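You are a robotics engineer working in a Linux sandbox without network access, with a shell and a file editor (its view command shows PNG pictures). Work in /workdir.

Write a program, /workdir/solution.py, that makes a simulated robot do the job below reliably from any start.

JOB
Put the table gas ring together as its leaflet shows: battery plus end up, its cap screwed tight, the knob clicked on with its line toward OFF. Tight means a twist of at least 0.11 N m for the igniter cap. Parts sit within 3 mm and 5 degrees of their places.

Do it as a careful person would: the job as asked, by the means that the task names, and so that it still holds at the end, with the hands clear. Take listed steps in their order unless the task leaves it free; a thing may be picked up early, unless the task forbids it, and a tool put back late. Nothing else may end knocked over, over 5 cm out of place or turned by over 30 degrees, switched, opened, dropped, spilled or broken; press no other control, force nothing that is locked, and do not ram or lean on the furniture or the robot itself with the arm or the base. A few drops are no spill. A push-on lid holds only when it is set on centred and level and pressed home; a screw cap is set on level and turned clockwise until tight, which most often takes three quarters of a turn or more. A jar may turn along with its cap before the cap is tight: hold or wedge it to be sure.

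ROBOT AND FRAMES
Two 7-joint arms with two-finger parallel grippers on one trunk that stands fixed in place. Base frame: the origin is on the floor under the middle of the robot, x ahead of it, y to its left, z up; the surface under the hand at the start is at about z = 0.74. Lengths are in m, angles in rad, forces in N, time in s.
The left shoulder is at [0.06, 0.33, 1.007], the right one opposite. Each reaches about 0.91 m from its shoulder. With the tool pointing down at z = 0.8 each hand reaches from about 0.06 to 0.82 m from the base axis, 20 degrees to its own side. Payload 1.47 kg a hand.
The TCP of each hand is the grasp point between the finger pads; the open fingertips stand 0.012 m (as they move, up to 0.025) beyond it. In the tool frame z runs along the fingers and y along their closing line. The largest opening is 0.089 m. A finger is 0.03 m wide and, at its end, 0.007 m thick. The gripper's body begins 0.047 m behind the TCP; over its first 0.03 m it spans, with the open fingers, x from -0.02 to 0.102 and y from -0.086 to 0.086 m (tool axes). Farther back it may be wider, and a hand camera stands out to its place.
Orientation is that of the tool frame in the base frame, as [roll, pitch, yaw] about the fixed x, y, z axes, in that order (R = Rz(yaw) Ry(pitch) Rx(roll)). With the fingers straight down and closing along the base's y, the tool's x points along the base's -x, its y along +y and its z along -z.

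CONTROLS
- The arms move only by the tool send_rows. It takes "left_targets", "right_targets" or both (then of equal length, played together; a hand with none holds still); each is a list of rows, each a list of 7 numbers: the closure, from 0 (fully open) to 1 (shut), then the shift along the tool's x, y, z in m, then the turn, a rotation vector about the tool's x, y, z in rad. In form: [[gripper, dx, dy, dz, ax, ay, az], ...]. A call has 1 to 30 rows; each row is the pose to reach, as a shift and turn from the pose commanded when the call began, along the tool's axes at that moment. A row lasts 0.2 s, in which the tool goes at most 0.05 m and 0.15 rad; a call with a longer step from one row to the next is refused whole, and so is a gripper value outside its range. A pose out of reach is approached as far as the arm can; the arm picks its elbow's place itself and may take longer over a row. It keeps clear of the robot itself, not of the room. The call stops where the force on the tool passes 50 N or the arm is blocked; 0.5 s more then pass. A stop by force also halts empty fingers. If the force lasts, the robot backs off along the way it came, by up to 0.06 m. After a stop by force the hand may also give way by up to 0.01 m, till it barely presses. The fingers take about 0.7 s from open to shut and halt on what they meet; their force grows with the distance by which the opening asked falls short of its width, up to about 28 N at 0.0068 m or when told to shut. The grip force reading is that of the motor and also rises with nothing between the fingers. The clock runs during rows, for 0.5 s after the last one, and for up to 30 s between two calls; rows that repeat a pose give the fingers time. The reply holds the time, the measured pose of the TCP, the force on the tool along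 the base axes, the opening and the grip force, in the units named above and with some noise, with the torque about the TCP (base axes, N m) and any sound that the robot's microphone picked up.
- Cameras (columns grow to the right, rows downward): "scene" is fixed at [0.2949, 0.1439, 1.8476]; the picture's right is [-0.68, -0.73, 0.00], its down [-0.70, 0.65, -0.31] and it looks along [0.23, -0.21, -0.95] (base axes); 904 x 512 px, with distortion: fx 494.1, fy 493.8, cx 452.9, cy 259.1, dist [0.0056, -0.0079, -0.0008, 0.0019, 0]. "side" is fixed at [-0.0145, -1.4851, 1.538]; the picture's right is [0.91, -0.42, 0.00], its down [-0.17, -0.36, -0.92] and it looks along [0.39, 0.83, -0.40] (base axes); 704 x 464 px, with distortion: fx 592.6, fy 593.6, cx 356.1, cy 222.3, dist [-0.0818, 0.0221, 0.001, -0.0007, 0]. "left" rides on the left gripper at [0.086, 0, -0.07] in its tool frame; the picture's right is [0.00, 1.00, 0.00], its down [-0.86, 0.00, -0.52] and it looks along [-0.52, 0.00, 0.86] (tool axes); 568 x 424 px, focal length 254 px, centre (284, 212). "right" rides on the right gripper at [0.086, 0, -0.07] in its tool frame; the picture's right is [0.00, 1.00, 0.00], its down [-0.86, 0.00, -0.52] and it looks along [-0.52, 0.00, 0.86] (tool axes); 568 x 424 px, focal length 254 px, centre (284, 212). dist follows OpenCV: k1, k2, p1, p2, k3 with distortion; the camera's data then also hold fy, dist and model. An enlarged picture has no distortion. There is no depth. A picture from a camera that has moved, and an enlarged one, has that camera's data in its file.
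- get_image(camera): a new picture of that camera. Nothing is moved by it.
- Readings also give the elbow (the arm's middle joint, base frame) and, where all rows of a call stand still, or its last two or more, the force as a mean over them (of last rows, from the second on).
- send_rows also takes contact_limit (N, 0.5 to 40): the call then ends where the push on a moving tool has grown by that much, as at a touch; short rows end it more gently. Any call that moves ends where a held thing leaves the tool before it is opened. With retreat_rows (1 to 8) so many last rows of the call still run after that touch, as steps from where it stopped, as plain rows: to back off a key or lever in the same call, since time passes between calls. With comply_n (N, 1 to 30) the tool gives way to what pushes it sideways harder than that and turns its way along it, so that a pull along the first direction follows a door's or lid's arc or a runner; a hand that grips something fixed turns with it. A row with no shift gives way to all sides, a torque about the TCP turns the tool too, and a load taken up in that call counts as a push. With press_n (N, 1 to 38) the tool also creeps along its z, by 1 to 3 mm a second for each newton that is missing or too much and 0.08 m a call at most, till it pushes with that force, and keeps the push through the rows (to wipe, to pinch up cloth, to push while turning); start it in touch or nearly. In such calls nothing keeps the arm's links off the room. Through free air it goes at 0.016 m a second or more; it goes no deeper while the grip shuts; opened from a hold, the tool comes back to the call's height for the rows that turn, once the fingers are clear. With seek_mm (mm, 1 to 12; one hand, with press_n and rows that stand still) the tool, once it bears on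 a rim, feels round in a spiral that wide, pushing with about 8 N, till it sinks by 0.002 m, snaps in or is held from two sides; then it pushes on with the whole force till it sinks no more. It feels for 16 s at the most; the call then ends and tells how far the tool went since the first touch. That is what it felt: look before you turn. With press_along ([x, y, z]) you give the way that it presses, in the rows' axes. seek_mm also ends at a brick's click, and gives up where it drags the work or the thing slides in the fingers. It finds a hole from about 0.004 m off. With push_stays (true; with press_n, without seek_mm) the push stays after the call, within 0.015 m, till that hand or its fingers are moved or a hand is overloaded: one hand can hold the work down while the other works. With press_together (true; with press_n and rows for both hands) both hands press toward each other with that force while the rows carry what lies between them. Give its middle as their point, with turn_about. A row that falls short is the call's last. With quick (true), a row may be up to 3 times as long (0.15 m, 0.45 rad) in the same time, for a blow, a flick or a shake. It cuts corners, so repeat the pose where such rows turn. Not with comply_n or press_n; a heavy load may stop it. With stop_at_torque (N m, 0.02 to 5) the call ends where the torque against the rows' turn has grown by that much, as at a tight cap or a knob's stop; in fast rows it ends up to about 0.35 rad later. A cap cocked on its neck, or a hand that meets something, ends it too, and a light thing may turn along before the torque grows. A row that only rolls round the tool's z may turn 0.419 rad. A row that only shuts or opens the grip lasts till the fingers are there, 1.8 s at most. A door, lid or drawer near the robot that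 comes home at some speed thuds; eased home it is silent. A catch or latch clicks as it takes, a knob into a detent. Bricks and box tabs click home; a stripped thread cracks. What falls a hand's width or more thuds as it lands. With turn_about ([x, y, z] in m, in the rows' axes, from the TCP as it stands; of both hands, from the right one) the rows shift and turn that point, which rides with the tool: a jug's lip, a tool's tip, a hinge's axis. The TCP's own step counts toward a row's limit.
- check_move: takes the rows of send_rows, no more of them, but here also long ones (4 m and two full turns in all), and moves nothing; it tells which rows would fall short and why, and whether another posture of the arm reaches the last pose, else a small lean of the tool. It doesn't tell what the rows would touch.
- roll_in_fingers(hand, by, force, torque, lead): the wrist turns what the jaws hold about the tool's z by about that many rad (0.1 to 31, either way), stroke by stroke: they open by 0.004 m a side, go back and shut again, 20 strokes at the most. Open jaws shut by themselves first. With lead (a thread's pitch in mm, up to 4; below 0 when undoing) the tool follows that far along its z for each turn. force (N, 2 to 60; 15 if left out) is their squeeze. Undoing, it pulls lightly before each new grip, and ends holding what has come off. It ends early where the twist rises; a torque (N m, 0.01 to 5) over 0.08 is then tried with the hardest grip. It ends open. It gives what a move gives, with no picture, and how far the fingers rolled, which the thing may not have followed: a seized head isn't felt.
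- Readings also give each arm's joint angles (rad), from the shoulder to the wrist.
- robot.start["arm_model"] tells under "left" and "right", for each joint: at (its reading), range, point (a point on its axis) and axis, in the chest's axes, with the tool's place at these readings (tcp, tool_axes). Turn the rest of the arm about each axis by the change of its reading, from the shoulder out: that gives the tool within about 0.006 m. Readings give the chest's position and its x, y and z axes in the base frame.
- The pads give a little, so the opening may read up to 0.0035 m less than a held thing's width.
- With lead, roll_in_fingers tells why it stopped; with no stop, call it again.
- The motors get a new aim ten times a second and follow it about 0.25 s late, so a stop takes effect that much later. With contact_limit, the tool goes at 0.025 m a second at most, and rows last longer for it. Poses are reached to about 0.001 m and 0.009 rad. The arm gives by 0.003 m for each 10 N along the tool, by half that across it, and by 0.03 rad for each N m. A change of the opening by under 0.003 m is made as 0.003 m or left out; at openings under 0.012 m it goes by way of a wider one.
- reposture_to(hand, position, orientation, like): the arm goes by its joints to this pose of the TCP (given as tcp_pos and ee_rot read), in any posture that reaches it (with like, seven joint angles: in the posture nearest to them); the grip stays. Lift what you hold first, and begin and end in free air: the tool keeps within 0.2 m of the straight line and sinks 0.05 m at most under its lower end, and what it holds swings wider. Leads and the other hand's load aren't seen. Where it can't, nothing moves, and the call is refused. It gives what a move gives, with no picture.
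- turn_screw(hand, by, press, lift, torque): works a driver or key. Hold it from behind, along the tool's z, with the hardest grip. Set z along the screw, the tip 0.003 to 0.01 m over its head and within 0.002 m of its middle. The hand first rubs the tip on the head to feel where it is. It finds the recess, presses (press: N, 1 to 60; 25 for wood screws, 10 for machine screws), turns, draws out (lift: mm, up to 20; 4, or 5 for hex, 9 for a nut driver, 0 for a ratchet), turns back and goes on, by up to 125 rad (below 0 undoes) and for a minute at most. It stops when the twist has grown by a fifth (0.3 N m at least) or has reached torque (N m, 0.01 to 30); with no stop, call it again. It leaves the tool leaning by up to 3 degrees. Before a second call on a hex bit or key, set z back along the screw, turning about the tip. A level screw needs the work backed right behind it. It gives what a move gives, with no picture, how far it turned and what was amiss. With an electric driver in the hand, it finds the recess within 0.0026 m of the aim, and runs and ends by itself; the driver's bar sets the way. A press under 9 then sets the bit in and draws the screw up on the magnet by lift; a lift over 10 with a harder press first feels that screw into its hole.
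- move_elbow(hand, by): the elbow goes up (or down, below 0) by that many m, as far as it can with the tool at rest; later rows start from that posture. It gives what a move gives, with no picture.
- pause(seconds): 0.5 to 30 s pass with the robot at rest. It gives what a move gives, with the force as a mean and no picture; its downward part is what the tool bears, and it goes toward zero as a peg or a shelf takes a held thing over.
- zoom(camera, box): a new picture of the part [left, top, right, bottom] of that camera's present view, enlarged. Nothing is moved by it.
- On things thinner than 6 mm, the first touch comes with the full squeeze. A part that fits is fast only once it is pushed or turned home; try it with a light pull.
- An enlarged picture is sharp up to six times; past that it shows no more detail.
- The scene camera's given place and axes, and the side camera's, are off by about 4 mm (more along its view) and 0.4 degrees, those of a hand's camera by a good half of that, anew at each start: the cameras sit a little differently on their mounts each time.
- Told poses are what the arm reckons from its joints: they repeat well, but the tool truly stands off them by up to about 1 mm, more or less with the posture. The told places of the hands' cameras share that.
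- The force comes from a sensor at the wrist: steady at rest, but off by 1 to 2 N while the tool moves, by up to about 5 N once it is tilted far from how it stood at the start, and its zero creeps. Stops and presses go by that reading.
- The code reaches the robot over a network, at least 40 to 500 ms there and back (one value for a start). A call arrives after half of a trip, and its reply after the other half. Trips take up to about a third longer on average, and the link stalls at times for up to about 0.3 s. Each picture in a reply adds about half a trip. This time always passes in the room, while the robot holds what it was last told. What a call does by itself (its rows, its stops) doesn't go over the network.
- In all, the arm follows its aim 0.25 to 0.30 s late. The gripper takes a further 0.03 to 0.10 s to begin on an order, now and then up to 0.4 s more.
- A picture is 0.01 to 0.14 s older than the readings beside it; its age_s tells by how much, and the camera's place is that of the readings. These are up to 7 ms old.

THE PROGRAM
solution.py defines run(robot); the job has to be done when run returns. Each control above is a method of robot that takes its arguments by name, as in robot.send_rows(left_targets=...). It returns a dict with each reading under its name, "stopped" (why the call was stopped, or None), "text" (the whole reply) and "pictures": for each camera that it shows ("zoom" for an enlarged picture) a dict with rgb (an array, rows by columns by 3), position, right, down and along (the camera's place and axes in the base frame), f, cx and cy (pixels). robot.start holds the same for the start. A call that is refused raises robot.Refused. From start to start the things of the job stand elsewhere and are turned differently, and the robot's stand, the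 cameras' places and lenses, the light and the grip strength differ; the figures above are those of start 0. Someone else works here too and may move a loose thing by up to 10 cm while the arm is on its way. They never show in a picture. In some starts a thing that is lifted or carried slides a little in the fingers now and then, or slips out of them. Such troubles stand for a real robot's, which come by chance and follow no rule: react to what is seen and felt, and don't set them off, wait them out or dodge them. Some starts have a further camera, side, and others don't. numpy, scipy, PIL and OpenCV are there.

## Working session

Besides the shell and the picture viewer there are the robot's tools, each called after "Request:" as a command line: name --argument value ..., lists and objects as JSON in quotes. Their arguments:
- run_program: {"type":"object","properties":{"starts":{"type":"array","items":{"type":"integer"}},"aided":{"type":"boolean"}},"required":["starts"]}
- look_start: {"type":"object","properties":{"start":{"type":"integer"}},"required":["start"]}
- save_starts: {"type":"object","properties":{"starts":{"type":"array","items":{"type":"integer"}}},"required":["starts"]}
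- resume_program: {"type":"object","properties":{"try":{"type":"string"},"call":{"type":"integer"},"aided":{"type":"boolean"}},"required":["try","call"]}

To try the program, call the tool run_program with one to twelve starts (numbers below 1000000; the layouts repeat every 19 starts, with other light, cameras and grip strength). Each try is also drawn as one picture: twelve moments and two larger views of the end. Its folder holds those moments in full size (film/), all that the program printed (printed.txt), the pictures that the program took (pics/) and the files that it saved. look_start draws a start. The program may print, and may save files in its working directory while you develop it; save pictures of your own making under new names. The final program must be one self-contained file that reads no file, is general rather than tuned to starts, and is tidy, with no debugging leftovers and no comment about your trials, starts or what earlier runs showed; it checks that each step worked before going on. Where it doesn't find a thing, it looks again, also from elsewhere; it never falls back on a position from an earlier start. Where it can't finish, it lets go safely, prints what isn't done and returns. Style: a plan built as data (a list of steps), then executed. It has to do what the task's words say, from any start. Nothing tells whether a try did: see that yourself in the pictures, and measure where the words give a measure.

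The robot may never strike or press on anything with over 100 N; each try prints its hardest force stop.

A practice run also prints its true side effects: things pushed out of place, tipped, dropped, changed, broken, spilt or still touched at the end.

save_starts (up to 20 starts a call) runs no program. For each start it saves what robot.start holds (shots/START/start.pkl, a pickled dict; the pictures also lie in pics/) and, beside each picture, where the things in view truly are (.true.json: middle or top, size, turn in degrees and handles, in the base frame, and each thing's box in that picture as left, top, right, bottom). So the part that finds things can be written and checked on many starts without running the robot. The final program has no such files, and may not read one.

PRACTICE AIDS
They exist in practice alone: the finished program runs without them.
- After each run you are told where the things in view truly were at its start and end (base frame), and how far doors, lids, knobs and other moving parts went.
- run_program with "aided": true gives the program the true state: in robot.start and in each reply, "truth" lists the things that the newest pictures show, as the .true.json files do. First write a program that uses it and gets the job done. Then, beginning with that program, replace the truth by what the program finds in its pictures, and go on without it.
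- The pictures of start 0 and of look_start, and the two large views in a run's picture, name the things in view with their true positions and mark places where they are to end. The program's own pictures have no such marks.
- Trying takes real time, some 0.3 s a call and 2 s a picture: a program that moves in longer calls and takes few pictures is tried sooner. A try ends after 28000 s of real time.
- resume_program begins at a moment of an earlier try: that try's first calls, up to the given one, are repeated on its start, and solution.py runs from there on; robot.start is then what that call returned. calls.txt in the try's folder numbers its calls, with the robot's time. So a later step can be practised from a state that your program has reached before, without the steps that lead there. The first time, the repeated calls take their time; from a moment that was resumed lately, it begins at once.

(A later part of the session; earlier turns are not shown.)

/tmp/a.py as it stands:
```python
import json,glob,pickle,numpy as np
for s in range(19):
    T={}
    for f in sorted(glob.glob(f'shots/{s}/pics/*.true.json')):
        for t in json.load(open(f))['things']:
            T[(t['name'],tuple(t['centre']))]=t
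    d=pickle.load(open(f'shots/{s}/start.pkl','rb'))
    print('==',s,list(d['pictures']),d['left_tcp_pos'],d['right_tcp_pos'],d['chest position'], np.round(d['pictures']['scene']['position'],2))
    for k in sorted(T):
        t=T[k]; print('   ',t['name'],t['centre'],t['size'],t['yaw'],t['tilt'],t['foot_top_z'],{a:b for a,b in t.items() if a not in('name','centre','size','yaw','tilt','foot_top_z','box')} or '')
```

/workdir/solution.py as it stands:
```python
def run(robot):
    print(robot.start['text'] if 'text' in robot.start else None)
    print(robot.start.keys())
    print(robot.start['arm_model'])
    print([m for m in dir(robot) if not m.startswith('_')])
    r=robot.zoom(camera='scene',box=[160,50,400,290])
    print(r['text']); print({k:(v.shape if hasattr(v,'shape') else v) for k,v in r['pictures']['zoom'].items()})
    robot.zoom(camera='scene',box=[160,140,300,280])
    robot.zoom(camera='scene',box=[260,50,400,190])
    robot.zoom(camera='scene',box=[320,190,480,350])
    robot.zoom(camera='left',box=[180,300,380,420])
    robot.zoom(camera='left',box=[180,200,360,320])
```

```bash
cd /workdir; mkdir -p tmp; cat > /tmp/b.py <<'E'
from PIL import Image
for k in range(4):
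    M=Image.new('RGB',(904*2,512*3))
    for i in range(6):
        s=k*6+i
        if s<19: M.paste(Image.open(f'shots/{s}/pics/000_scene.png'),((i%2)*904,(i//2)*512))
    M.save(f'tmp/m{k}.png')
E
python3 /tmp/b.py
```

```text
(no output)
```

View /workdir/tmp/m0.png

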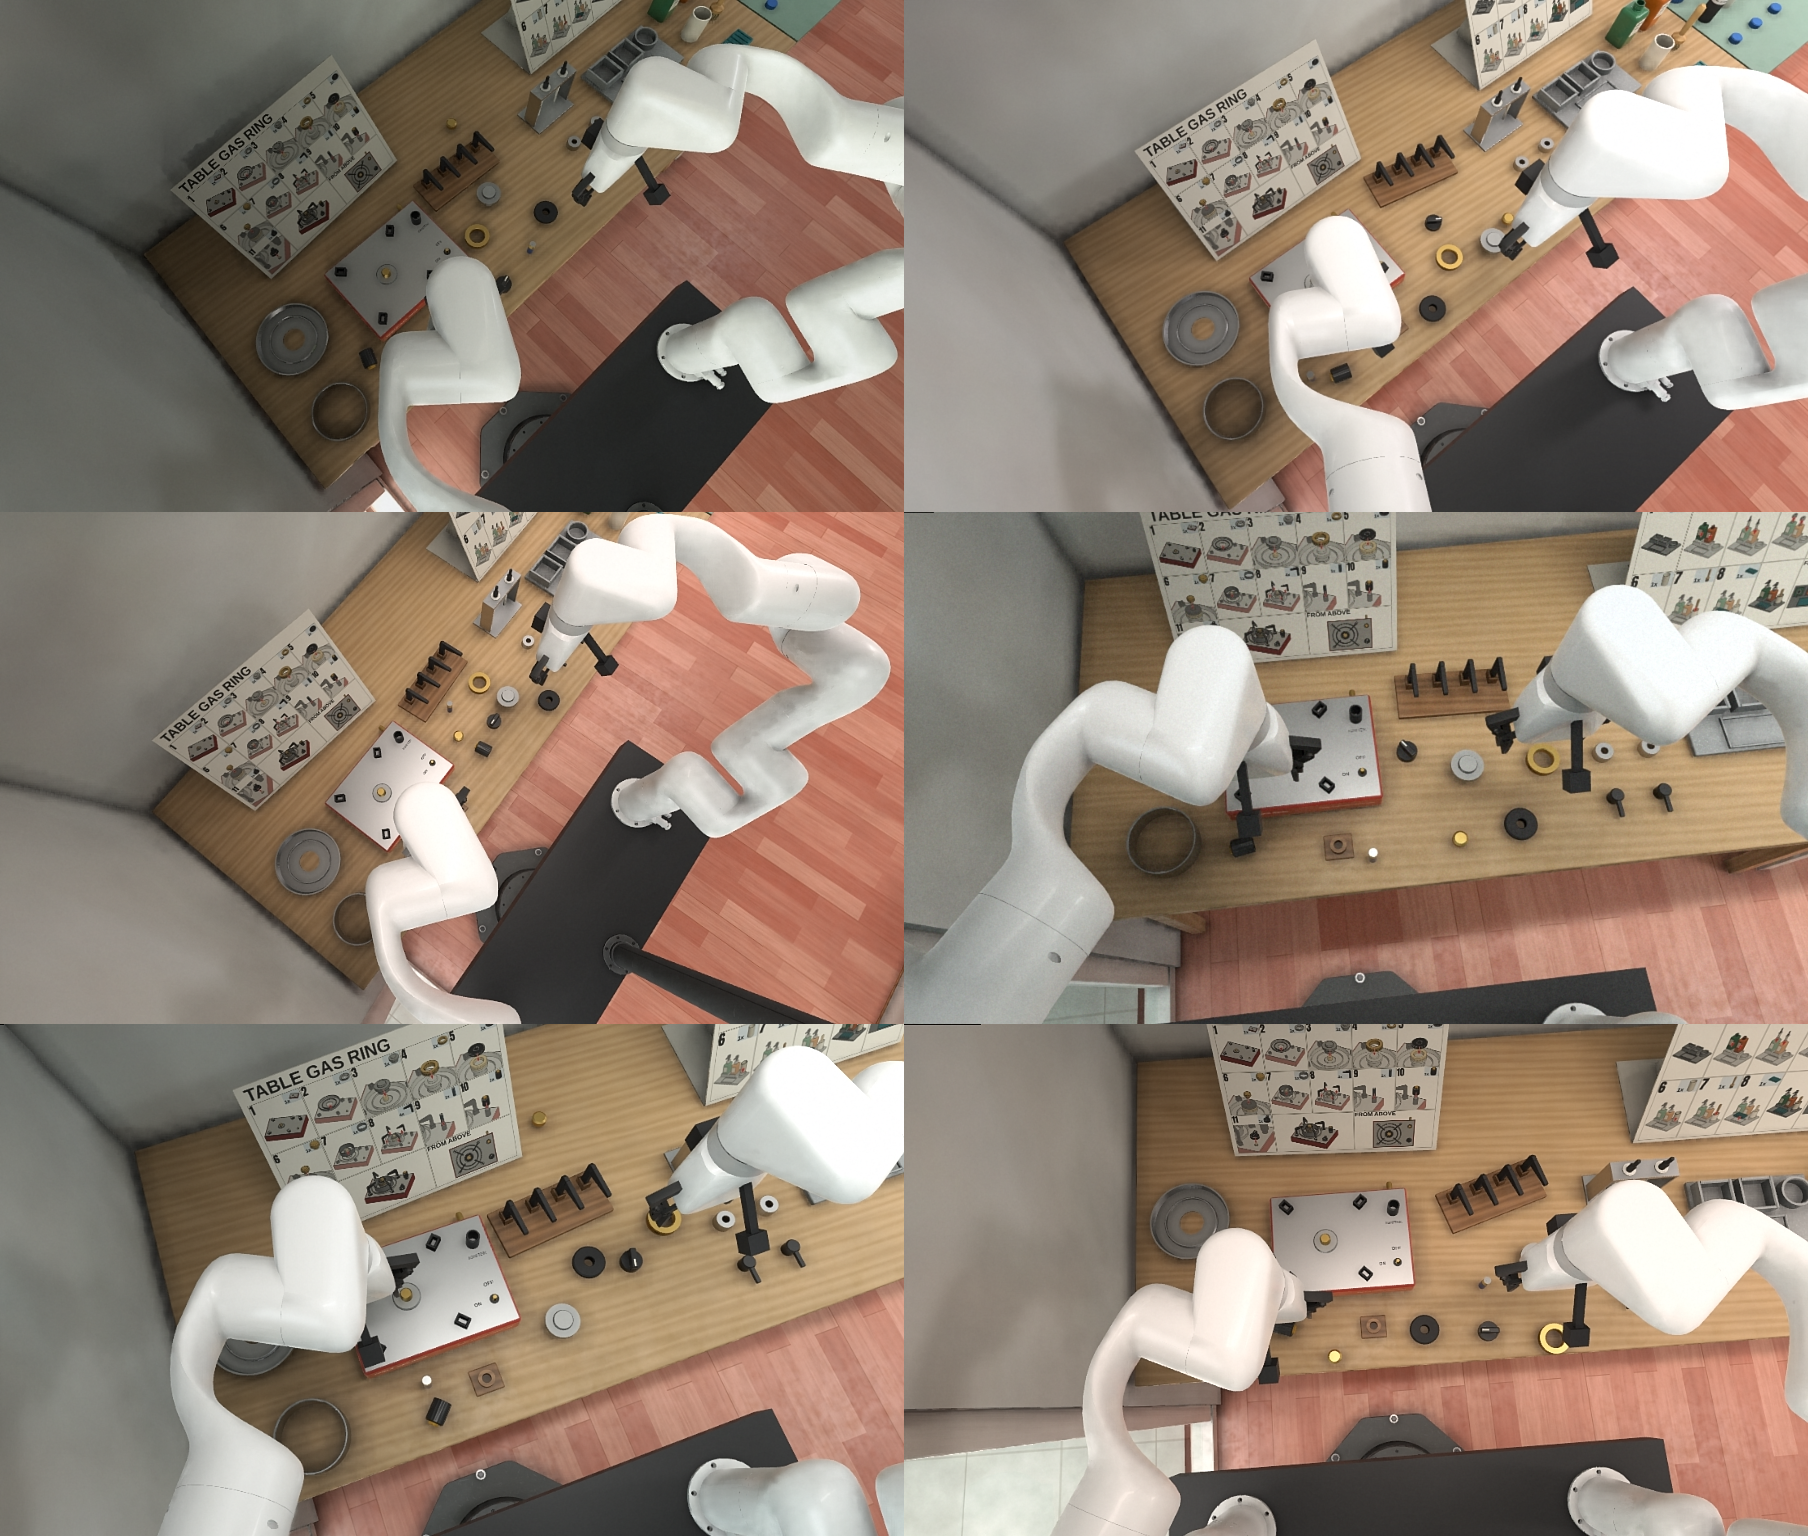

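```bash
cd /workdir; python3 /tmp/a.py | tail -n +151 | cut -c1-110 | grep -v -e soap -e pump -e collar | sed -e 's/\[0.0[0-9]*, 0.0[0-9]*, 0.0[0-9]*\]//' -e 's/\[0.74[0-9]*, 0.[0-9]*\] *$//'
```

```text
    wooden cell stand [0.415, 0.06, 0.75]  -90.0 0 
    wooden drying block [0.681, -0.165, 0.754] [0.21, 0.09, 0.028] -88.0 0 
== 9 ['scene', 'right', 'left', 'side'] [0.4539, 0.091, 1.0292] [0.4053, -0.3323, 1.0666] [0.0001, 0.0001, 1.0
    battery [0.403, -0.104, 0.765]  3.0 0 
    black burner cap [0.486, -0.312, 0.747]  157.0 0 
    brass flame ring [0.409, -0.454, 0.747]  -162.0 0 
    burner body [0.515, -0.186, 0.758]  -53.0 0 
    drip pan [0.599, 0.275, 0.748] [0.16, 0.16, 0.017] -137.0 0 
    gas knob [0.389, -0.17, 0.754]  131.0 0 
    igniter cap [0.416, 0.163, 0.755]  168.0 89 
    pot support [0.652, -0.383, 0.789]  -13.0 3 
    pot support [0.663, -0.332, 0.789]  -13.0 3 
    pot support [0.675, -0.281, 0.789]  -13.0 3 
    pot support [0.687, -0.231, 0.789]  -13.0 3 
    small brass crown [0.57, -0.368, 0.751]  15.0 0 
    table gas ring [0.591, 0.01, 0.784] [0.27, 0.222, 0.088] -90.0 0 
    wind shield ring [0.407, 0.324, 0.76] [0.116, 0.116, 0.04] 94.0 0 
    wooden cell stand [0.415, -0.04, 0.75]  -90.0 0 
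== 10 ['scene', 'right', 'left', 'side'] [0.4446, 0.1296, 1.0061] [0.4131, -0.209, 1.0925] [0.0002, -0.0, 1.00
    battery [0.325, 0.163, 0.765]  -75.0 0 
    black burner cap [0.403, -0.173, 0.747]  -41.0 0 
    brass flame ring [0.51, -0.251, 0.747]  138.0 0 
    burner body [0.52, -0.14, 0.758]  -91.0 0 
    drip pan [0.588, 0.351, 0.748] [0.16, 0.16, 0.017] -95.0 0 
    gas knob [0.419, -0.268, 0.754]  1.0 0 
    gas ring leaflet [0.795, 0.148, 0.873] [0.42, 0.193, 0.265] -89.0 0 [0.74, 1.005] 
    igniter cap [0.343, 0.102, 0.755]  -146.0 89 
    pot support [0.619, -0.128, 0.789]  7.0 3 
    pot support [0.625, -0.18, 0.789]  7.0 3 
    pot support [0.632, -0.231, 0.789]  7.0 3 
    pot support [0.639, -0.283, 0.789]  7.0 3 
    small brass crown [0.541, -0.383, 0.751]  -32.0 0 
    table gas ring [0.541, 0.06, 0.784] [0.27, 0.222, 0.088] -90.0 0 
    wind shield ring [0.397, 0.297, 0.76] [0.116, 0.116, 0.04] -56.0 0 
    wooden cell stand [0.365, 0.01, 0.75]  -90.0 0 
== 11 ['scene', 'right', 'left', 'side'] [0.3635, 0.145, 1.1011] [0.4292, -0.1735, 1.0478] [-0.0, -0.0, 1.0072
    battery [0.485, 0.28, 0.765]  79.0 0 
    black burner cap [0.613, -0.336, 0.747]  -82.0 0 
    brass flame ring [0.503, -0.327, 0.747]  -67.0 0 
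    burner body [0.898, -0.165, 0.758]  -100.0 0 
    drip pan [0.694, 0.438, 0.748] [0.16, 0.16, 0.017] -126.0 0 
    gas knob [0.483, -0.113, 0.754]  -176.0 0 
    igniter cap [0.7, 0.283, 0.755]  113.0 89 
    pot support [0.68, -0.09, 0.789]  1.0 3 
    pot support [0.681, -0.142, 0.789]  1.0 3 
    pot support [0.682, -0.194, 0.789]  1.0 3 
    pot support [0.683, -0.246, 0.789]  1.0 3 
    small brass crown [0.548, -0.07, 0.751]  150.0 0 
    wind shield ring [0.49, 0.404, 0.76] [0.116, 0.116, 0.04] -172.0 0 
    wooden cell stand [0.465, 0.06, 0.75]  -90.0 0 
    wooden drying block [0.687, -0.168, 0.754] [0.21, 0.09, 0.028] -89.0 0 
== 12 ['scene', 'right', 'left', 'side'] [0.3724, 0.1217, 1.083] [0.4118, -0.2119, 1.0461] [-0.0, -0.0, 1.0071
    battery [0.314, 0.063, 0.765]  72.0 0 
    black burner cap [0.702, -0.2, 0.747]  -50.0 0 
    brass flame ring [0.367, -0.122, 0.747]  -138.0 0 
    burner body [0.473, -0.11, 0.758]  -97.0 0 
    drip pan [0.564, 0.379, 0.748] [0.16, 0.16, 0.017] 108.0 0 
    gas knob [0.417, -0.239, 0.754]  30.0 0 
    igniter cap [0.347, -0.038, 0.755]  21.0 89 
    pot support [0.576, -0.075, 0.789]  5.0 3 
    pot support [0.581, -0.126, 0.789]  5.0 3 
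    pot support [0.586, -0.178, 0.789]  5.0 3 
    pot support [0.591, -0.23, 0.789]  5.0 3 
    small brass crown [0.389, -0.321, 0.751]  -123.0 0 
    table gas ring [0.541, 0.11, 0.784] [0.27, 0.222, 0.088] -90.0 0 
    wind shield ring [0.356, 0.417, 0.76] [0.116, 0.116, 0.04] 125.0 0 
    wooden cell stand [0.365, 0.06, 0.75]  -90.0 0 
    wooden drying block [0.589, -0.152, 0.754] [0.21, 0.09, 0.028] -85.0 0 
== 13 ['scene', 'right', 'left', 'side'] [0.4384, 0.1488, 1.0102] [0.4199, -0.194, 1.0469] [-0.0002, 0.0001, 1
    battery [0.264, 0.045, 0.765]  -149.0 0 
    black burner cap [0.502, -0.339, 0.747]  -23.0 0 
    brass flame ring [0.401, -0.321, 0.747]  -175.0 0 
    burner body [0.323, -0.04, 0.758]  -88.0 0 
    drip pan [0.586, 0.394, 0.748] [0.16, 0.16, 0.017] -94.0 0 
    gas knob [0.392, -0.131, 0.754]  -124.0 0 
    igniter cap [0.274, 0.313, 0.755]  -180.0 89 
    pot support [0.555, -0.246, 0.789]  0.0 3 
    pot support [0.555, -0.194, 0.789]  0.0 3 
    pot support [0.555, -0.142, 0.789]  0.0 3 
    pot support [0.555, -0.09, 0.789]  0.0 3 
    small brass crown [0.602, -0.326, 0.751]  119.0 0 
    table gas ring [0.491, 0.11, 0.784] [0.27, 0.222, 0.088] -90.0 0 
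    wind shield ring [0.403, 0.375, 0.76] [0.116, 0.116, 0.04] -162.0 0 
    wooden cell stand [0.315, 0.06, 0.75]  -90.0 0 
    wooden drying block [0.56, -0.168, 0.754] [0.21, 0.09, 0.028] -90.0 0 
== 14 ['scene', 'right', 'left', 'side'] [0.4314, 0.1672, 1.0063] [0.4495, -0.2286, 1.0121] [0.0, 0.0, 1.007] 
    battery [0.572, -0.107, 0.765]  129.0 0 
    black burner cap [0.409, 0.169, 0.747]  -100.0 0 
    brass flame ring [0.492, -0.4, 0.747]  -70.0 0 
    burner body [0.466, -0.153, 0.758]  125.0 0 
    drip pan [0.617, 0.365, 0.748] [0.16, 0.16, 0.017] -107.0 0 
    gas knob [0.842, -0.302, 0.754]  -95.0 0 
    igniter cap [0.394, 0.273, 0.755]  172.0 89 
    pot support [0.655, -0.157, 0.789]  2.0 3 
    pot support [0.657, -0.209, 0.789]  2.0 3 
    pot support [0.658, -0.261, 0.789]  2.0 3 
    pot support [0.66, -0.313, 0.789]  2.0 3 
    small brass crown [0.584, -0.351, 0.751]  -170.0 0 
    table gas ring [0.591, 0.06, 0.784] [0.27, 0.222, 0.088] -90.0 0 
    wind shield ring [0.401, 0.408, 0.76] [0.116, 0.116, 0.04] 26.0 0 
    wooden cell stand [0.415, 0.01, 0.75]  -90.0 0 
    wooden drying block [0.663, -0.235, 0.754] [0.21, 0.09, 0.028] -88.0 0 
== 15 ['scene', 'right', 'left', 'side'] [0.3829, 0.0806, 1.0711] [0.3629, -0.2874, 1.0963] [-0.0, 0.0, 1.0069
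    battery [0.291, 0.214, 0.765]  119.0 0 
    black burner cap [0.679, -0.221, 0.747]  -127.0 0 
    brass flame ring [0.348, -0.212, 0.747]  -26.0 0 
    burner body [0.293, -0.318, 0.758]  -158.0 0 
    drip pan [0.516, 0.326, 0.748] [0.16, 0.16, 0.017] 86.0 0 
    gas knob [0.448, -0.33, 0.754]  -37.0 0 
    igniter cap [0.303, -0.116, 0.755]  2.0 89 
    pot support [0.559, -0.138, 0.789]  1.0 3 
    pot support [0.56, -0.19, 0.789]  1.0 3 
    pot support [0.561, -0.242, 0.789]  1.0 3 
    pot support [0.562, -0.294, 0.789]  1.0 3 
    small brass crown [0.457, -0.425, 0.751]  -102.0 0 
    table gas ring [0.491, 0.06, 0.784] [0.27, 0.222, 0.088] -90.0 0 
    wind shield ring [0.318, 0.343, 0.76] [0.116, 0.116, 0.04] -154.0 0 
    wooden cell stand [0.315, 0.01, 0.75]  -90.0 0 
== 16 ['scene', 'right', 'left', 'side'] [0.4322, 0.1663, 1.0593] [0.3566, -0.5988, 1.0364] [-0.0001, 0.0, 1.0
    battery [0.443, 0.281, 0.765]  -58.0 0 
    black burner cap [0.469, -0.058, 0.747]  124.0 0 
    brass flame ring [0.872, -0.223, 0.747]  63.0 0 
    burner body [0.457, 0.187, 0.758]  107.0 0 
    drip pan [0.755, 0.436, 0.748] [0.16, 0.16, 0.017] 1.0 0 
    gas knob [0.522, -0.202, 0.754]  -18.0 0 
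    igniter cap [0.555, -0.073, 0.755]  -104.0 89 
    pot support [0.661, -0.218, 0.789]  -10.0 3 
    pot support [0.67, -0.167, 0.789]  -10.0 3 
    pot support [0.679, -0.116, 0.789]  -10.0 3 
    pot support [0.688, -0.065, 0.789]  -10.0 3 
    small brass crown [0.655, -0.298, 0.751]  -25.0 0 
    table gas ring [0.641, 0.16, 0.784] [0.27, 0.222, 0.088] -90.0 0 
    wind shield ring [0.513, 0.444, 0.76] [0.116, 0.116, 0.04] -106.0 0 
    wooden cell stand [0.465, 0.11, 0.75]  -90.0 0 
== 17 ['scene', 'right', 'left', 'side'] [0.4557, 0.0799, 1.0455] [0.4224, -0.327, 1.0327] [-0.0002, -0.0001, 
    battery [0.329, 0.078, 0.765]  124.0 0 
    black burner cap [0.447, -0.393, 0.747]  -173.0 0 
    brass flame ring [0.367, -0.279, 0.747]  108.0 0 
    burner body [0.419, -0.192, 0.758]  -3.0 0 
    drip pan [0.609, 0.251, 0.748] [0.16, 0.16, 0.017] -82.0 0 
    gas knob [0.312, -0.148, 0.754]  96.0 0 
    igniter cap [0.39, 0.059, 0.755]  86.0 89 
    pot support [0.549, -0.337, 0.789]  -4.0 3 
    pot support [0.553, -0.286, 0.789]  -4.0 3 
    pot support [0.557, -0.234, 0.789]  -4.0 3 
    pot support [0.561, -0.182, 0.789]  -4.0 3 
    small brass crown [0.468, -0.475, 0.751]  -17.0 0 
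    table gas ring [0.541, 0.01, 0.784] [0.27, 0.222, 0.088] -90.0 0 
    wind shield ring [0.391, 0.301, 0.76] [0.116, 0.116, 0.04] -81.0 0 
    wooden drying block [0.56, -0.26, 0.754] [0.21, 0.09, 0.028] -94.0 0 
== 18 ['scene', 'right', 'left', 'side'] [0.4171, 0.2002, 1.0195] [0.361, -0.1511, 1.108] [-0.0002, -0.0001, 1
    battery [0.417, 0.157, 0.765]  -51.0 0 
    black burner cap [0.419, -0.1, 0.747]  -110.0 0 
    brass flame ring [0.506, -0.249, 0.747]  -151.0 0 
    burner body [0.511, -0.116, 0.758]  -176.0 0 
    drip pan [0.659, 0.416, 0.748] [0.16, 0.16, 0.017] -92.0 0 
    gas knob [0.416, -0.216, 0.754]  164.0 0 
    igniter cap [0.385, 0.216, 0.755]  1.0 89 
    pot support [0.661, -0.267, 0.789]  -8.0 3 
    pot support [0.669, -0.215, 0.789]  -8.0 3 
    pot support [0.676, -0.164, 0.789]  -8.0 3 
    pot support [0.684, -0.112, 0.789]  -8.0 3 
    small brass crown [0.476, -0.346, 0.751]  -47.0 0 
    table gas ring [0.591, 0.11, 0.784] [0.27, 0.222, 0.088] -90.0 0 
    wind shield ring [0.476, 0.387, 0.76] [0.116, 0.116, 0.04] -97.0 0 
    wooden cell stand [0.415, 0.06, 0.75]  -90.0 0 
```

View /workdir/tmp/m1.png

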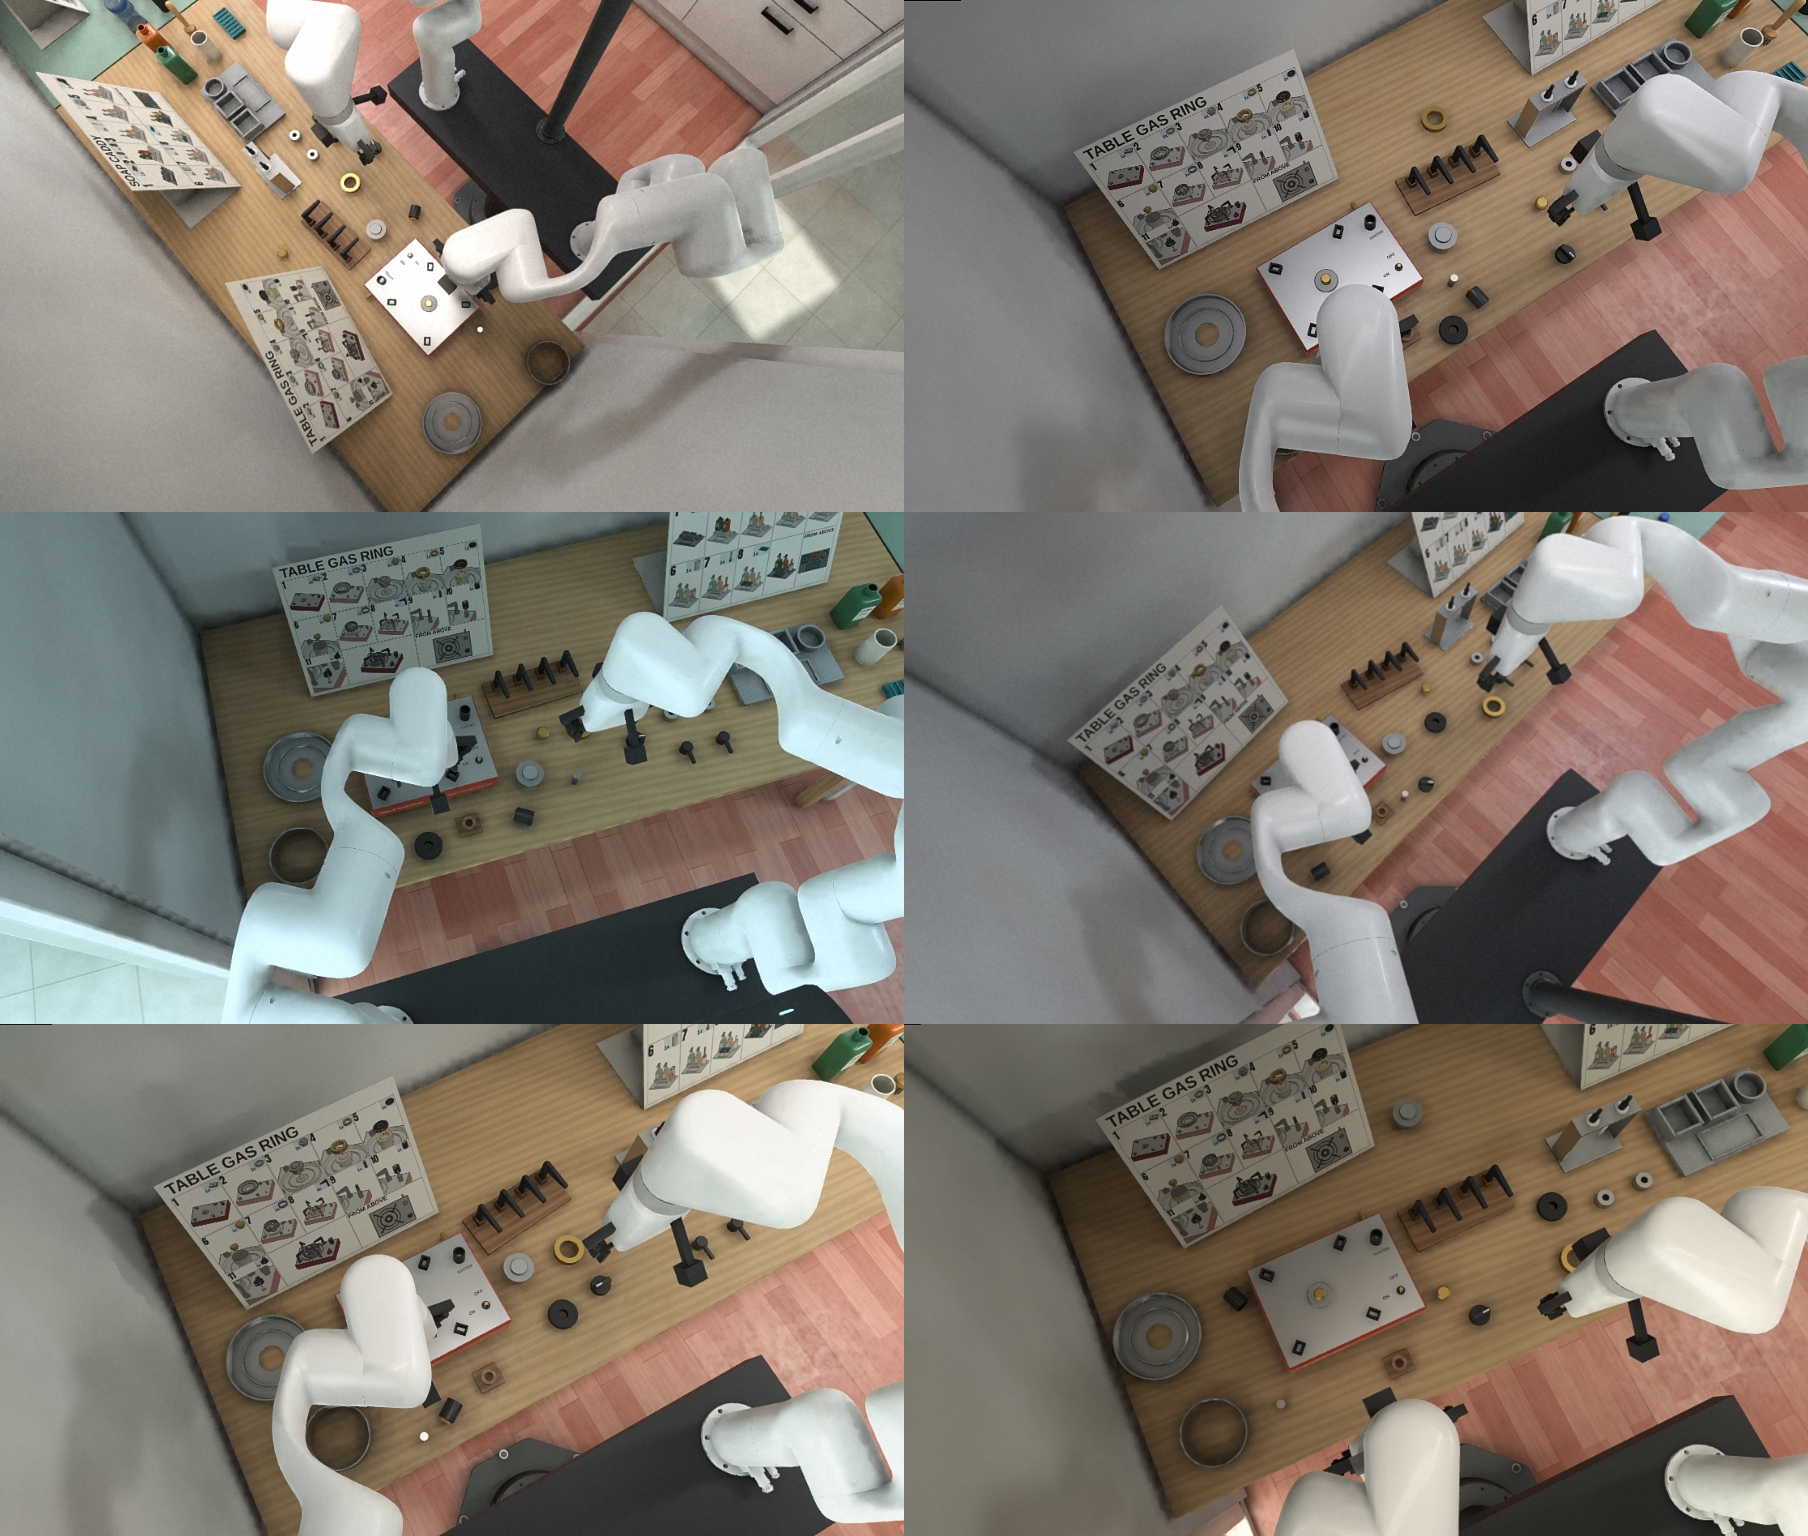

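View /workdir/tmp/m2.png

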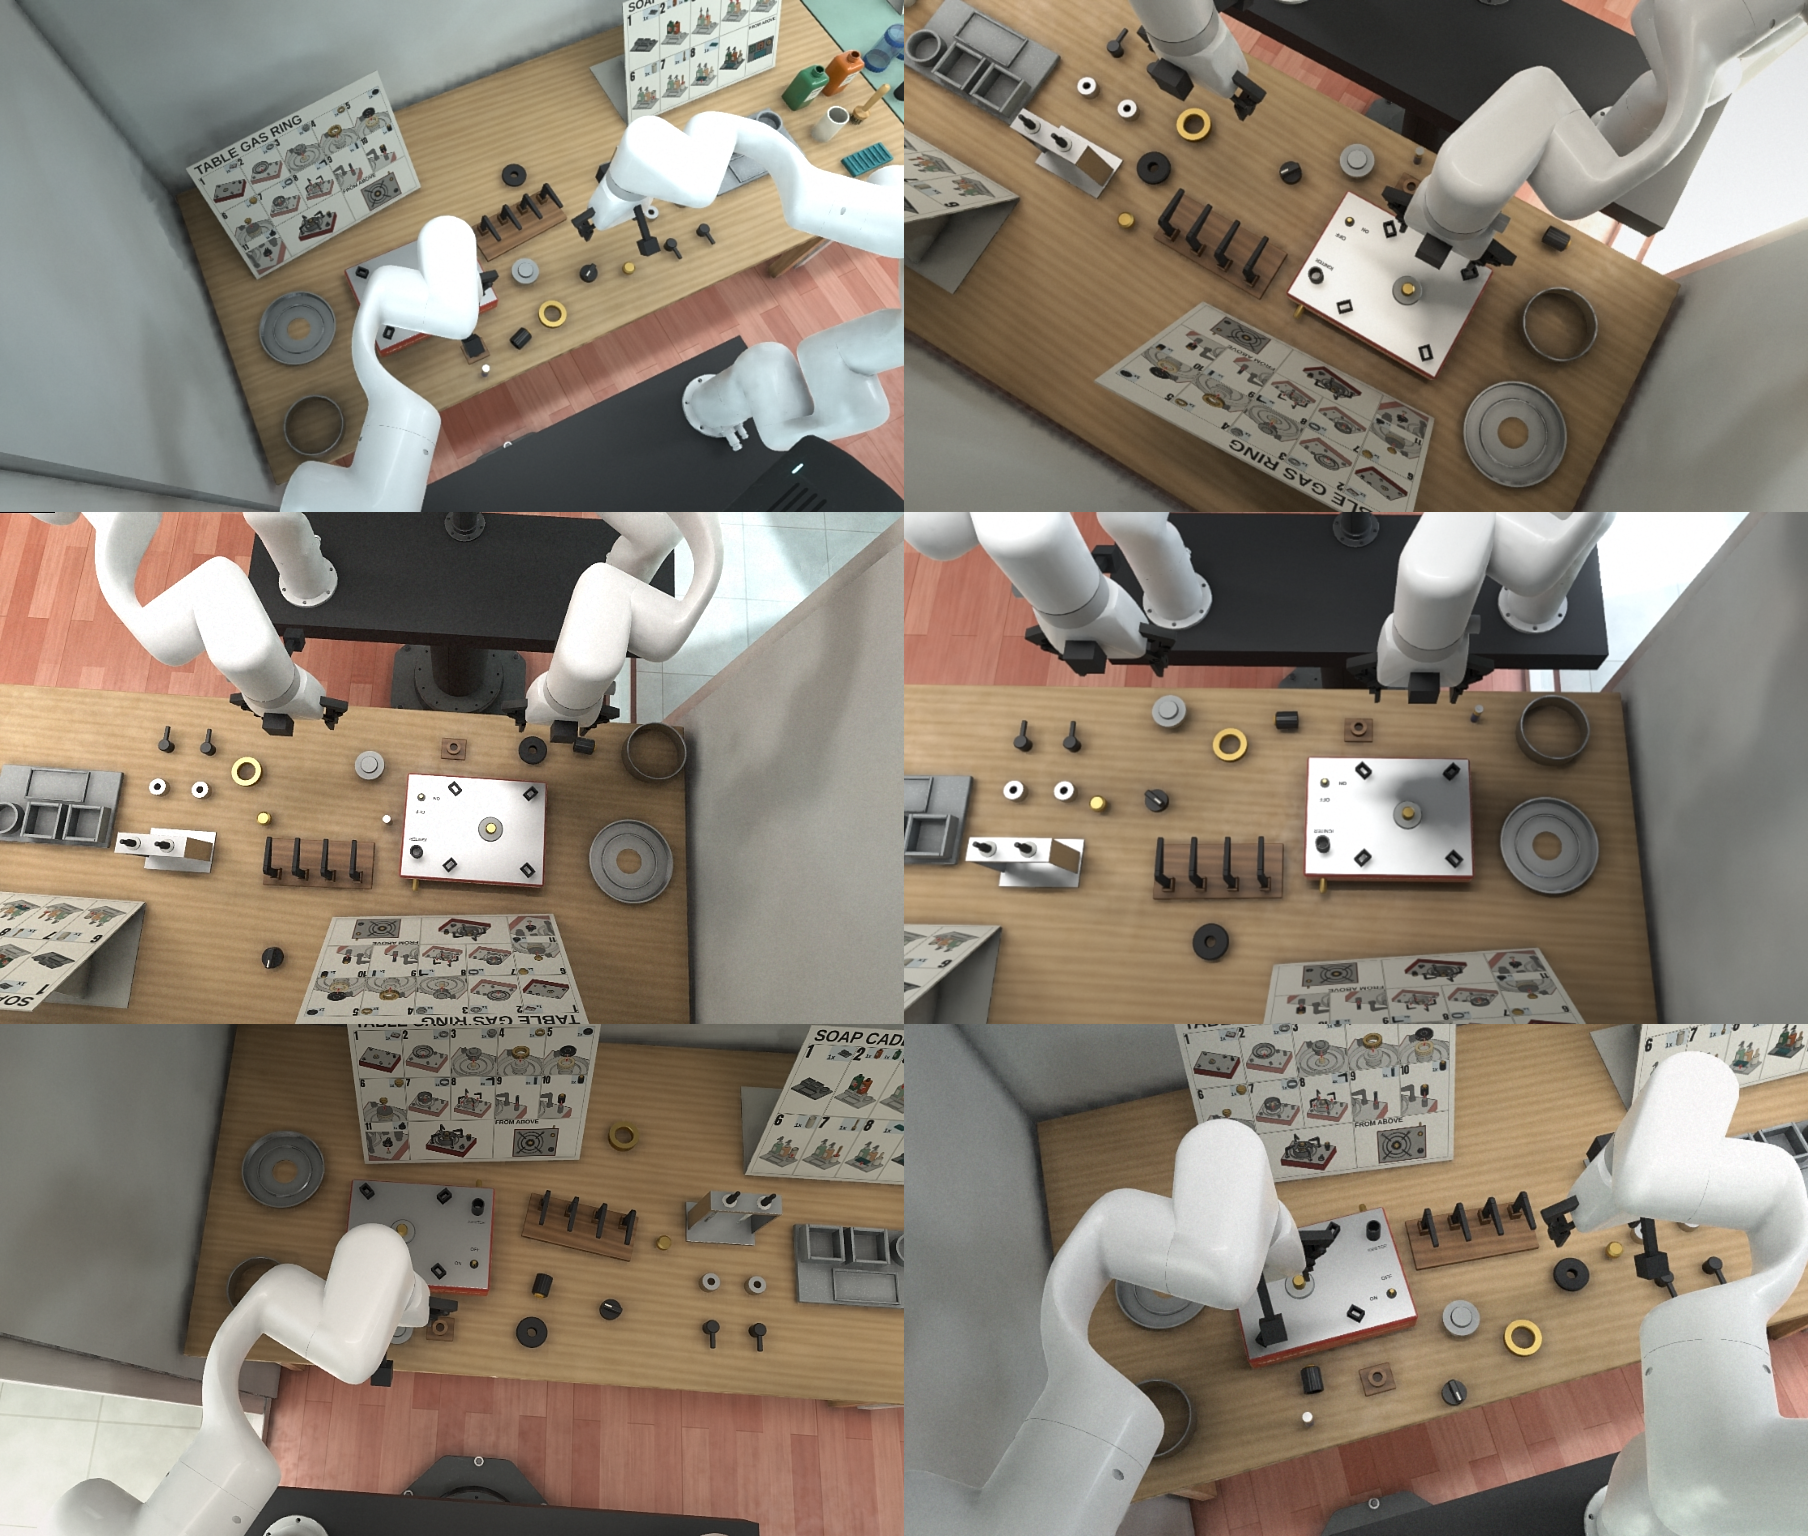

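```bash
mkdir -p /workdir/dev; cd /workdir; cat > dev/lib0.py <<'E'
import numpy as np, time, pickle
from scipy.spatial.transform import Rotation as Rot
CAM_P=np.array([0.086,0,-0.07])
def down(yaw=0.,pitch=0.,roll=0.):
    # yaw 0: camera toward the robot. pitch>0: fingers lean away from the camera side (forward)
    return Rot.from_euler('z',yaw).as_matrix()@np.diag([-1.,1,-1])@Rot.from_euler('y',-pitch).as_matrix()@Rot.from_euler('x',roll).as_matrix()
class Bot:
    def __init__(s,robot):
        s.r=robot; s.last=robot.start; s.g={'left':0.,'right':0.}; s.truth={}; s.upd(robot.start)
    def upd(s,r):
        if 'left_tcp_pos' in r or 'right_tcp_pos' in r: s.last={**s.last,**r}
        for t in r.get('truth') or []: s.truth.setdefault(t['name'],{})[tuple(t['centre'])]=t
        return r
    def pose(s,h):
        return np.array(s.last[h+'_tcp_pos']),Rot.from_euler('xyz',s.last[h+'_ee_rot']).as_matrix()
    def rows(s,h,p,R,step=.04,astep=.14,g=None):
        p0,R0=s.pose(h)
        if R is None:R=R0
        d=R0.T@(np.array(p)-p0); a=Rot.from_matrix(R0.T@R).as_rotvec()
        n=int(max(1,np.ceil(np.linalg.norm(d)/step),np.ceil(np.linalg.norm(a)/astep)))
        if g is not None:s.g[h]=g
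        return [[float(s.g[h]),*map(float,d*k/n),*map(float,a*k/n)] for k in range(1,n+1)]
    def move(s,h,p,R=None,step=.04,astep=.14,g=None,**kw):
        while True:
            rows=s.rows(h,p,R,step,astep,g)
            r=s.upd(s.r.send_rows(**{h+'_targets':rows[:30]},**kw))
            if r['stopped']: print('STOP',r['stopped'])
            if len(rows)<=30 or r['stopped']: return r
    def grip(s,h,g,n=1):
        s.g[h]=g
        return s.upd(s.r.send_rows(**{h+'_targets':[[g,0,0,0,0,0,0]]*n}))
    def proj(s,h,X):
        p,R=s.pose(h); x=R.T@(np.array(X)-p)-CAM_P
        z=x@[-.5171,0,.856]
        return np.array([284+253.5*x[1]/z,212+253.5*(x@[-.856,0,-.5171])/z]),z
    def zoom(s,h,X,size):
        uv,z=s.proj(h,X); w=max(253.5*size/z/2,568/12); hh=w*424/568
        uv=np.clip(uv,[w,hh],[568-w,424-hh])
        return s.upd(s.r.zoom(camera=h,box=[float(uv[0]-w),float(uv[1]-hh),float(uv[0]+w),float(uv[1]+hh)]))
    def view(s,h,X,dist,yaw=0,pitch=0):
        R=down(yaw,pitch); al=R@np.array([-.5171,0,.856])
        return s.move(h,np.array(X)-al*dist-R@CAM_P,R)
    def T(s,name,i=0):
        return list(s.truth[name].values())[i]
    def st(s,h):
        L=s.last
        return f"t={L['time']} p={L[h+'_tcp_pos']} r={L[h+'_ee_rot']} F={L[h+'_wrist_force']} T={L[h+'_wrist_torque']} gap={L[h+'_finger_gap']} gf={L[h+'_gripper_force']} q={L[h+'_joint angles']}"
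E
cat > dev/e1.py <<'E'
def run(robot):
    b=Bot(robot)
    t=time.time()
    r=b.move('left',[.5,.1,1.0],down(0,.6)); print(r['text'],list(r['pictures']),time.time()-t)
    r=b.move('left',[.62,.09,.98],down(0,.4)); print(b.st('left'),time.time()-t)
    robot.get_image(camera='left')
    for i in range(3):
        for j in range(3):
            x=100+i*125; y=90+j*90
            robot.zoom(camera='left',box=[x,y,x+134,y+100])
    print(time.time()-t)
    b.move('left',[.45,.25,1.05],down(0,0))
    for n in ['battery','gas knob','black burner cap','brass flame ring','burner body']:
        X=b.T(n)['centre']
        b.view('right',X,.23,0,.25); print(n,b.st('right'))
        b.zoom('right',X,.08)
    print(time.time()-t)
E
cat dev/lib0.py dev/e1.py > solution.py
```

```text
(no output)
```

Request:
run_program --starts '[0]' --aided true

```text
start 0: the program ran to its end; ended at 19 s after 23 calls; force stops 0; side effects: none; picture: runs/003_start0/film.png
truly, at the start (base frame, m): drip pan middle [0.674, 0.287, 0.748], turned -119.0 degrees; burner body middle [0.626, -0.274, 0.758], turned 4.0 degrees; brass flame ring middle [0.57, -0.183, 0.747], turned 82.0 degrees; black burner cap middle [0.502, -0.346, 0.747], turned -84.0 degrees; small brass crown middle [0.836, -0.347, 0.751], turned 23.0 degrees; wind shield ring middle [0.478, 0.303, 0.76], turned -15.0 degrees; pot support middle [0.725, -0.184, 0.789], turned -3.0 degrees; pot support middle [0.722, -0.236, 0.789], turned -3.0 degrees; pot support middle [0.72, -0.288, 0.789], turned -3.0 degrees; pot support middle [0.717, -0.34, 0.789], turned -3.0 degrees; battery middle [0.46, -0.25, 0.765], turned 121.0 degrees; igniter cap middle [0.524, 0.191, 0.755], turned -109.0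 degrees; gas knob middle [0.444, -0.145, 0.754], turned -164.0 degrees; wooden cell stand middle [0.465, -0.04, 0.75], turned -90.0 degrees; pump head middle [0.486, -0.535, 0.751], turned -90.0 degrees; table gas ring middle [0.641, 0.01, 0.784], turned -90.0 degrees
truly, at the end (base frame, m): drip pan middle [0.674, 0.287, 0.748], turned -119.0 degrees; burner body middle [0.626, -0.274, 0.758], turned 4.0 degrees; brass flame ring middle [0.57, -0.183, 0.747], turned 82.0 degrees; black burner cap middle [0.502, -0.346, 0.747], turned -84.0 degrees; small brass crown middle [0.836, -0.347, 0.751], turned 23.0 degrees; wind shield ring middle [0.478, 0.303, 0.76], turned -15.0 degrees; pot support middle [0.725, -0.184, 0.789], turned -3.0 degrees; pot support middle [0.722, -0.236, 0.789], turned -3.0 degrees; pot support middle [0.72, -0.288, 0.789], turned -3.0 degrees; pot support middle [0.717, -0.34, 0.789], turned -3.0 degrees; battery middle [0.46, -0.25, 0.765], turned 121.0 degrees; igniter cap middle [0.524, 0.191, 0.755], turned -109.0 degrees; gas knob middle [0.444, -0.145, 0.754], turned -164.0 degrees; wooden drying block middle [0.726, -0.263, 0.754], turned -93.0 degrees; wooden cell stand middle [0.465, -0.04, 0.75], turned -90.0 degrees; screw collar middle [0.585, -0.535, 0.749], turned -90.0 degrees
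time: 1.7
left_tcp_pos: [0.4998, 0.0994, 1.0001]
left_ee_rot: [3.141, 0.601, 3.138]
left_wrist_force: [0.2, -0.5, 0.5]
left_wrist_torque: [0.04, 0.12, 0.05]
left_finger_gap: 0.0888
left_gripper_force: 0.0
left_joint angles: [0.607, -0.225, -0.051, 2.377, -0.627, 0.55, -2.121]
left_elbow: [0.05, 0.34, 1.3039]
right_tcp_pos: [0.4229, -0.3258, 1.0514]
right_ee_rot: [3.141, 0.002, -3.142]
right_wrist_force: [-0.2, -0.2, 0.0]
right_wrist_torque: [0.01, -0.02, -0.01]
right_finger_gap: 0.0888
right_gripper_force: 0.1
right_joint angles: [1.201, -0.717, -0.859, 2.154, -0.524, 1.513, -2.627]
right_elbow: [0.0369, -0.4999, 1.2501]
left joints allow a turn about the tool's z of: [1.047, -6.283]
chest position: [-0.0001, -0.0, 1.007]
chest axes: [[1.0, 0.0, 0.0001], [0.0, 1.0, 0.0], [-0.0001, 0.0, 1.0]] [] 0.9582202434539795
t=3.2 p=[0.6204, 0.0902, 0.9799] r=[3.141, 0.396, -3.136] F=[0.3, -0.4, 0.6] T=[0.04, 0.1, 0.03] gap=0.0888 gf=0.0 q=[0.559, 0.222, -0.119, 1.857, -0.22, 0.717, -2.548] 1.7788634300231934
6.857916593551636
battery t=9.3 p=[0.3964, -0.2505, 0.8795] r=[-3.138, 0.246, -3.138] F=[0.0, 0.1, 0.3] T=[-0.01, -0.02, 0.01] gap=0.0888 gf=0.1 q=[1.114, -0.67, -0.902, 2.759, -0.883, 0.782, -2.243]
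gas knob t=11.6 p=[0.3815, -0.1461, 0.8688] r=[3.136, 0.251, 3.136] F=[-0.1, 0.1, 0.0] T=[-0.02, -0.05, 0.0] gap=0.0888 gf=0.1 q=[1.363, -0.426, -0.831, 2.69, -0.757, 0.661, -2.002]
black burner cap t=14.5 p=[0.439, -0.3439, 0.8632] r=[3.142, 0.257, -3.14] F=[-0.2, 0.1, 0.0] T=[-0.02, -0.04, 0.0] gap=0.0888 gf=0.0 q=[1.063, -0.627, -1.176, 2.677, -0.962, 0.681, -2.498]
brass flame ring t=16.6 p=[0.5074, -0.1822, 0.8611] r=[-3.136, 0.248, -3.14] F=[0.0, 0.0, 0.1] T=[0.01, -0.02, 0.01] gap=0.0888 gf=0.0 q=[2.087, -0.222, -1.756, 2.386, -0.59, 0.548, -2.358]
burner body t=18.3 p=[0.5623, -0.2752, 0.8722] r=[-3.14, 0.246, 3.142] F=[-0.4, 0.0, 0.0] T=[0.0, -0.08, 0.01] gap=0.0888 gf=0.1 q=[2.016, -0.353, -1.88, 2.257, -0.649, 0.613, -2.559]
16.095525979995728
```

```bash
cd /workdir; cat > dev/mont.py <<'E'
import sys,glob
from PIL import Image,ImageDraw
def mont(files,cols,out='tmp/m.png',w=568,rot=False,h=None):
    ims=[Image.open(f).convert('RGB') if isinstance(f,str) else Image.fromarray(f) for f in files]
    h=h or int(w*ims[0].height/ims[0].width)
    M=Image.new('RGB',(w*cols,h*((len(ims)+cols-1)//cols)))
    for i,(im,f) in enumerate(zip(ims,files)):
        s=min(w/im.width,h/im.height); im=im.resize((int(im.width*s),int(im.height*s)),Image.LANCZOS)
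        if rot: im=im.rotate(180)
        if isinstance(f,str): ImageDraw.Draw(im).text((2,2),f.split('/')[-1],fill=(255,255,0))
        M.paste(im,((i%cols)*w,(i//cols)*h))
    M.save(out)
if __name__=='__main__':
    a=sys.argv[1:]; rot='-r' in a; a=[x for x in a if x!='-r']
    mont(a[2:],int(a[0]),w=int(a[1]),rot=rot)
E
ls runs/003_start0/pics/*.png | wc -l; python3 dev/mont.py -r 3 568 $(ls runs/003_start0/pics/*zoom.png | head -9 | tac); cp tmp/m.png tmp/m1.png;  python3 dev/mont.py -r 3 500 $(ls runs/003_start0/pics/*zoom.png | tail -5) runs/003_start0/pics/001_left.png
```

```text
19Traceback (most recent call last):
  File "/workdir/dev/mont.py", line 15, in <module>
    mont(a[2:],int(a[0]),w=int(a[1]),rot=rot)
    ~~~~^^^^^^^^^^^^^^^^^^^^^^^^^^^^^^^^^^^^^
  File "/workdir/dev/mont.py", line 4, in mont
    ims=[Image.open(f).convert('RGB') if isinstance(f,str) else Image.fromarray(f) for f in files]
         ~~~~~~~~~~^^^
    fp = builtins.open(filename, "rb")
FileNotFoundError: [Errno 2] No such file or directory: 'runs/003_start0/pics/001_left.png'
```

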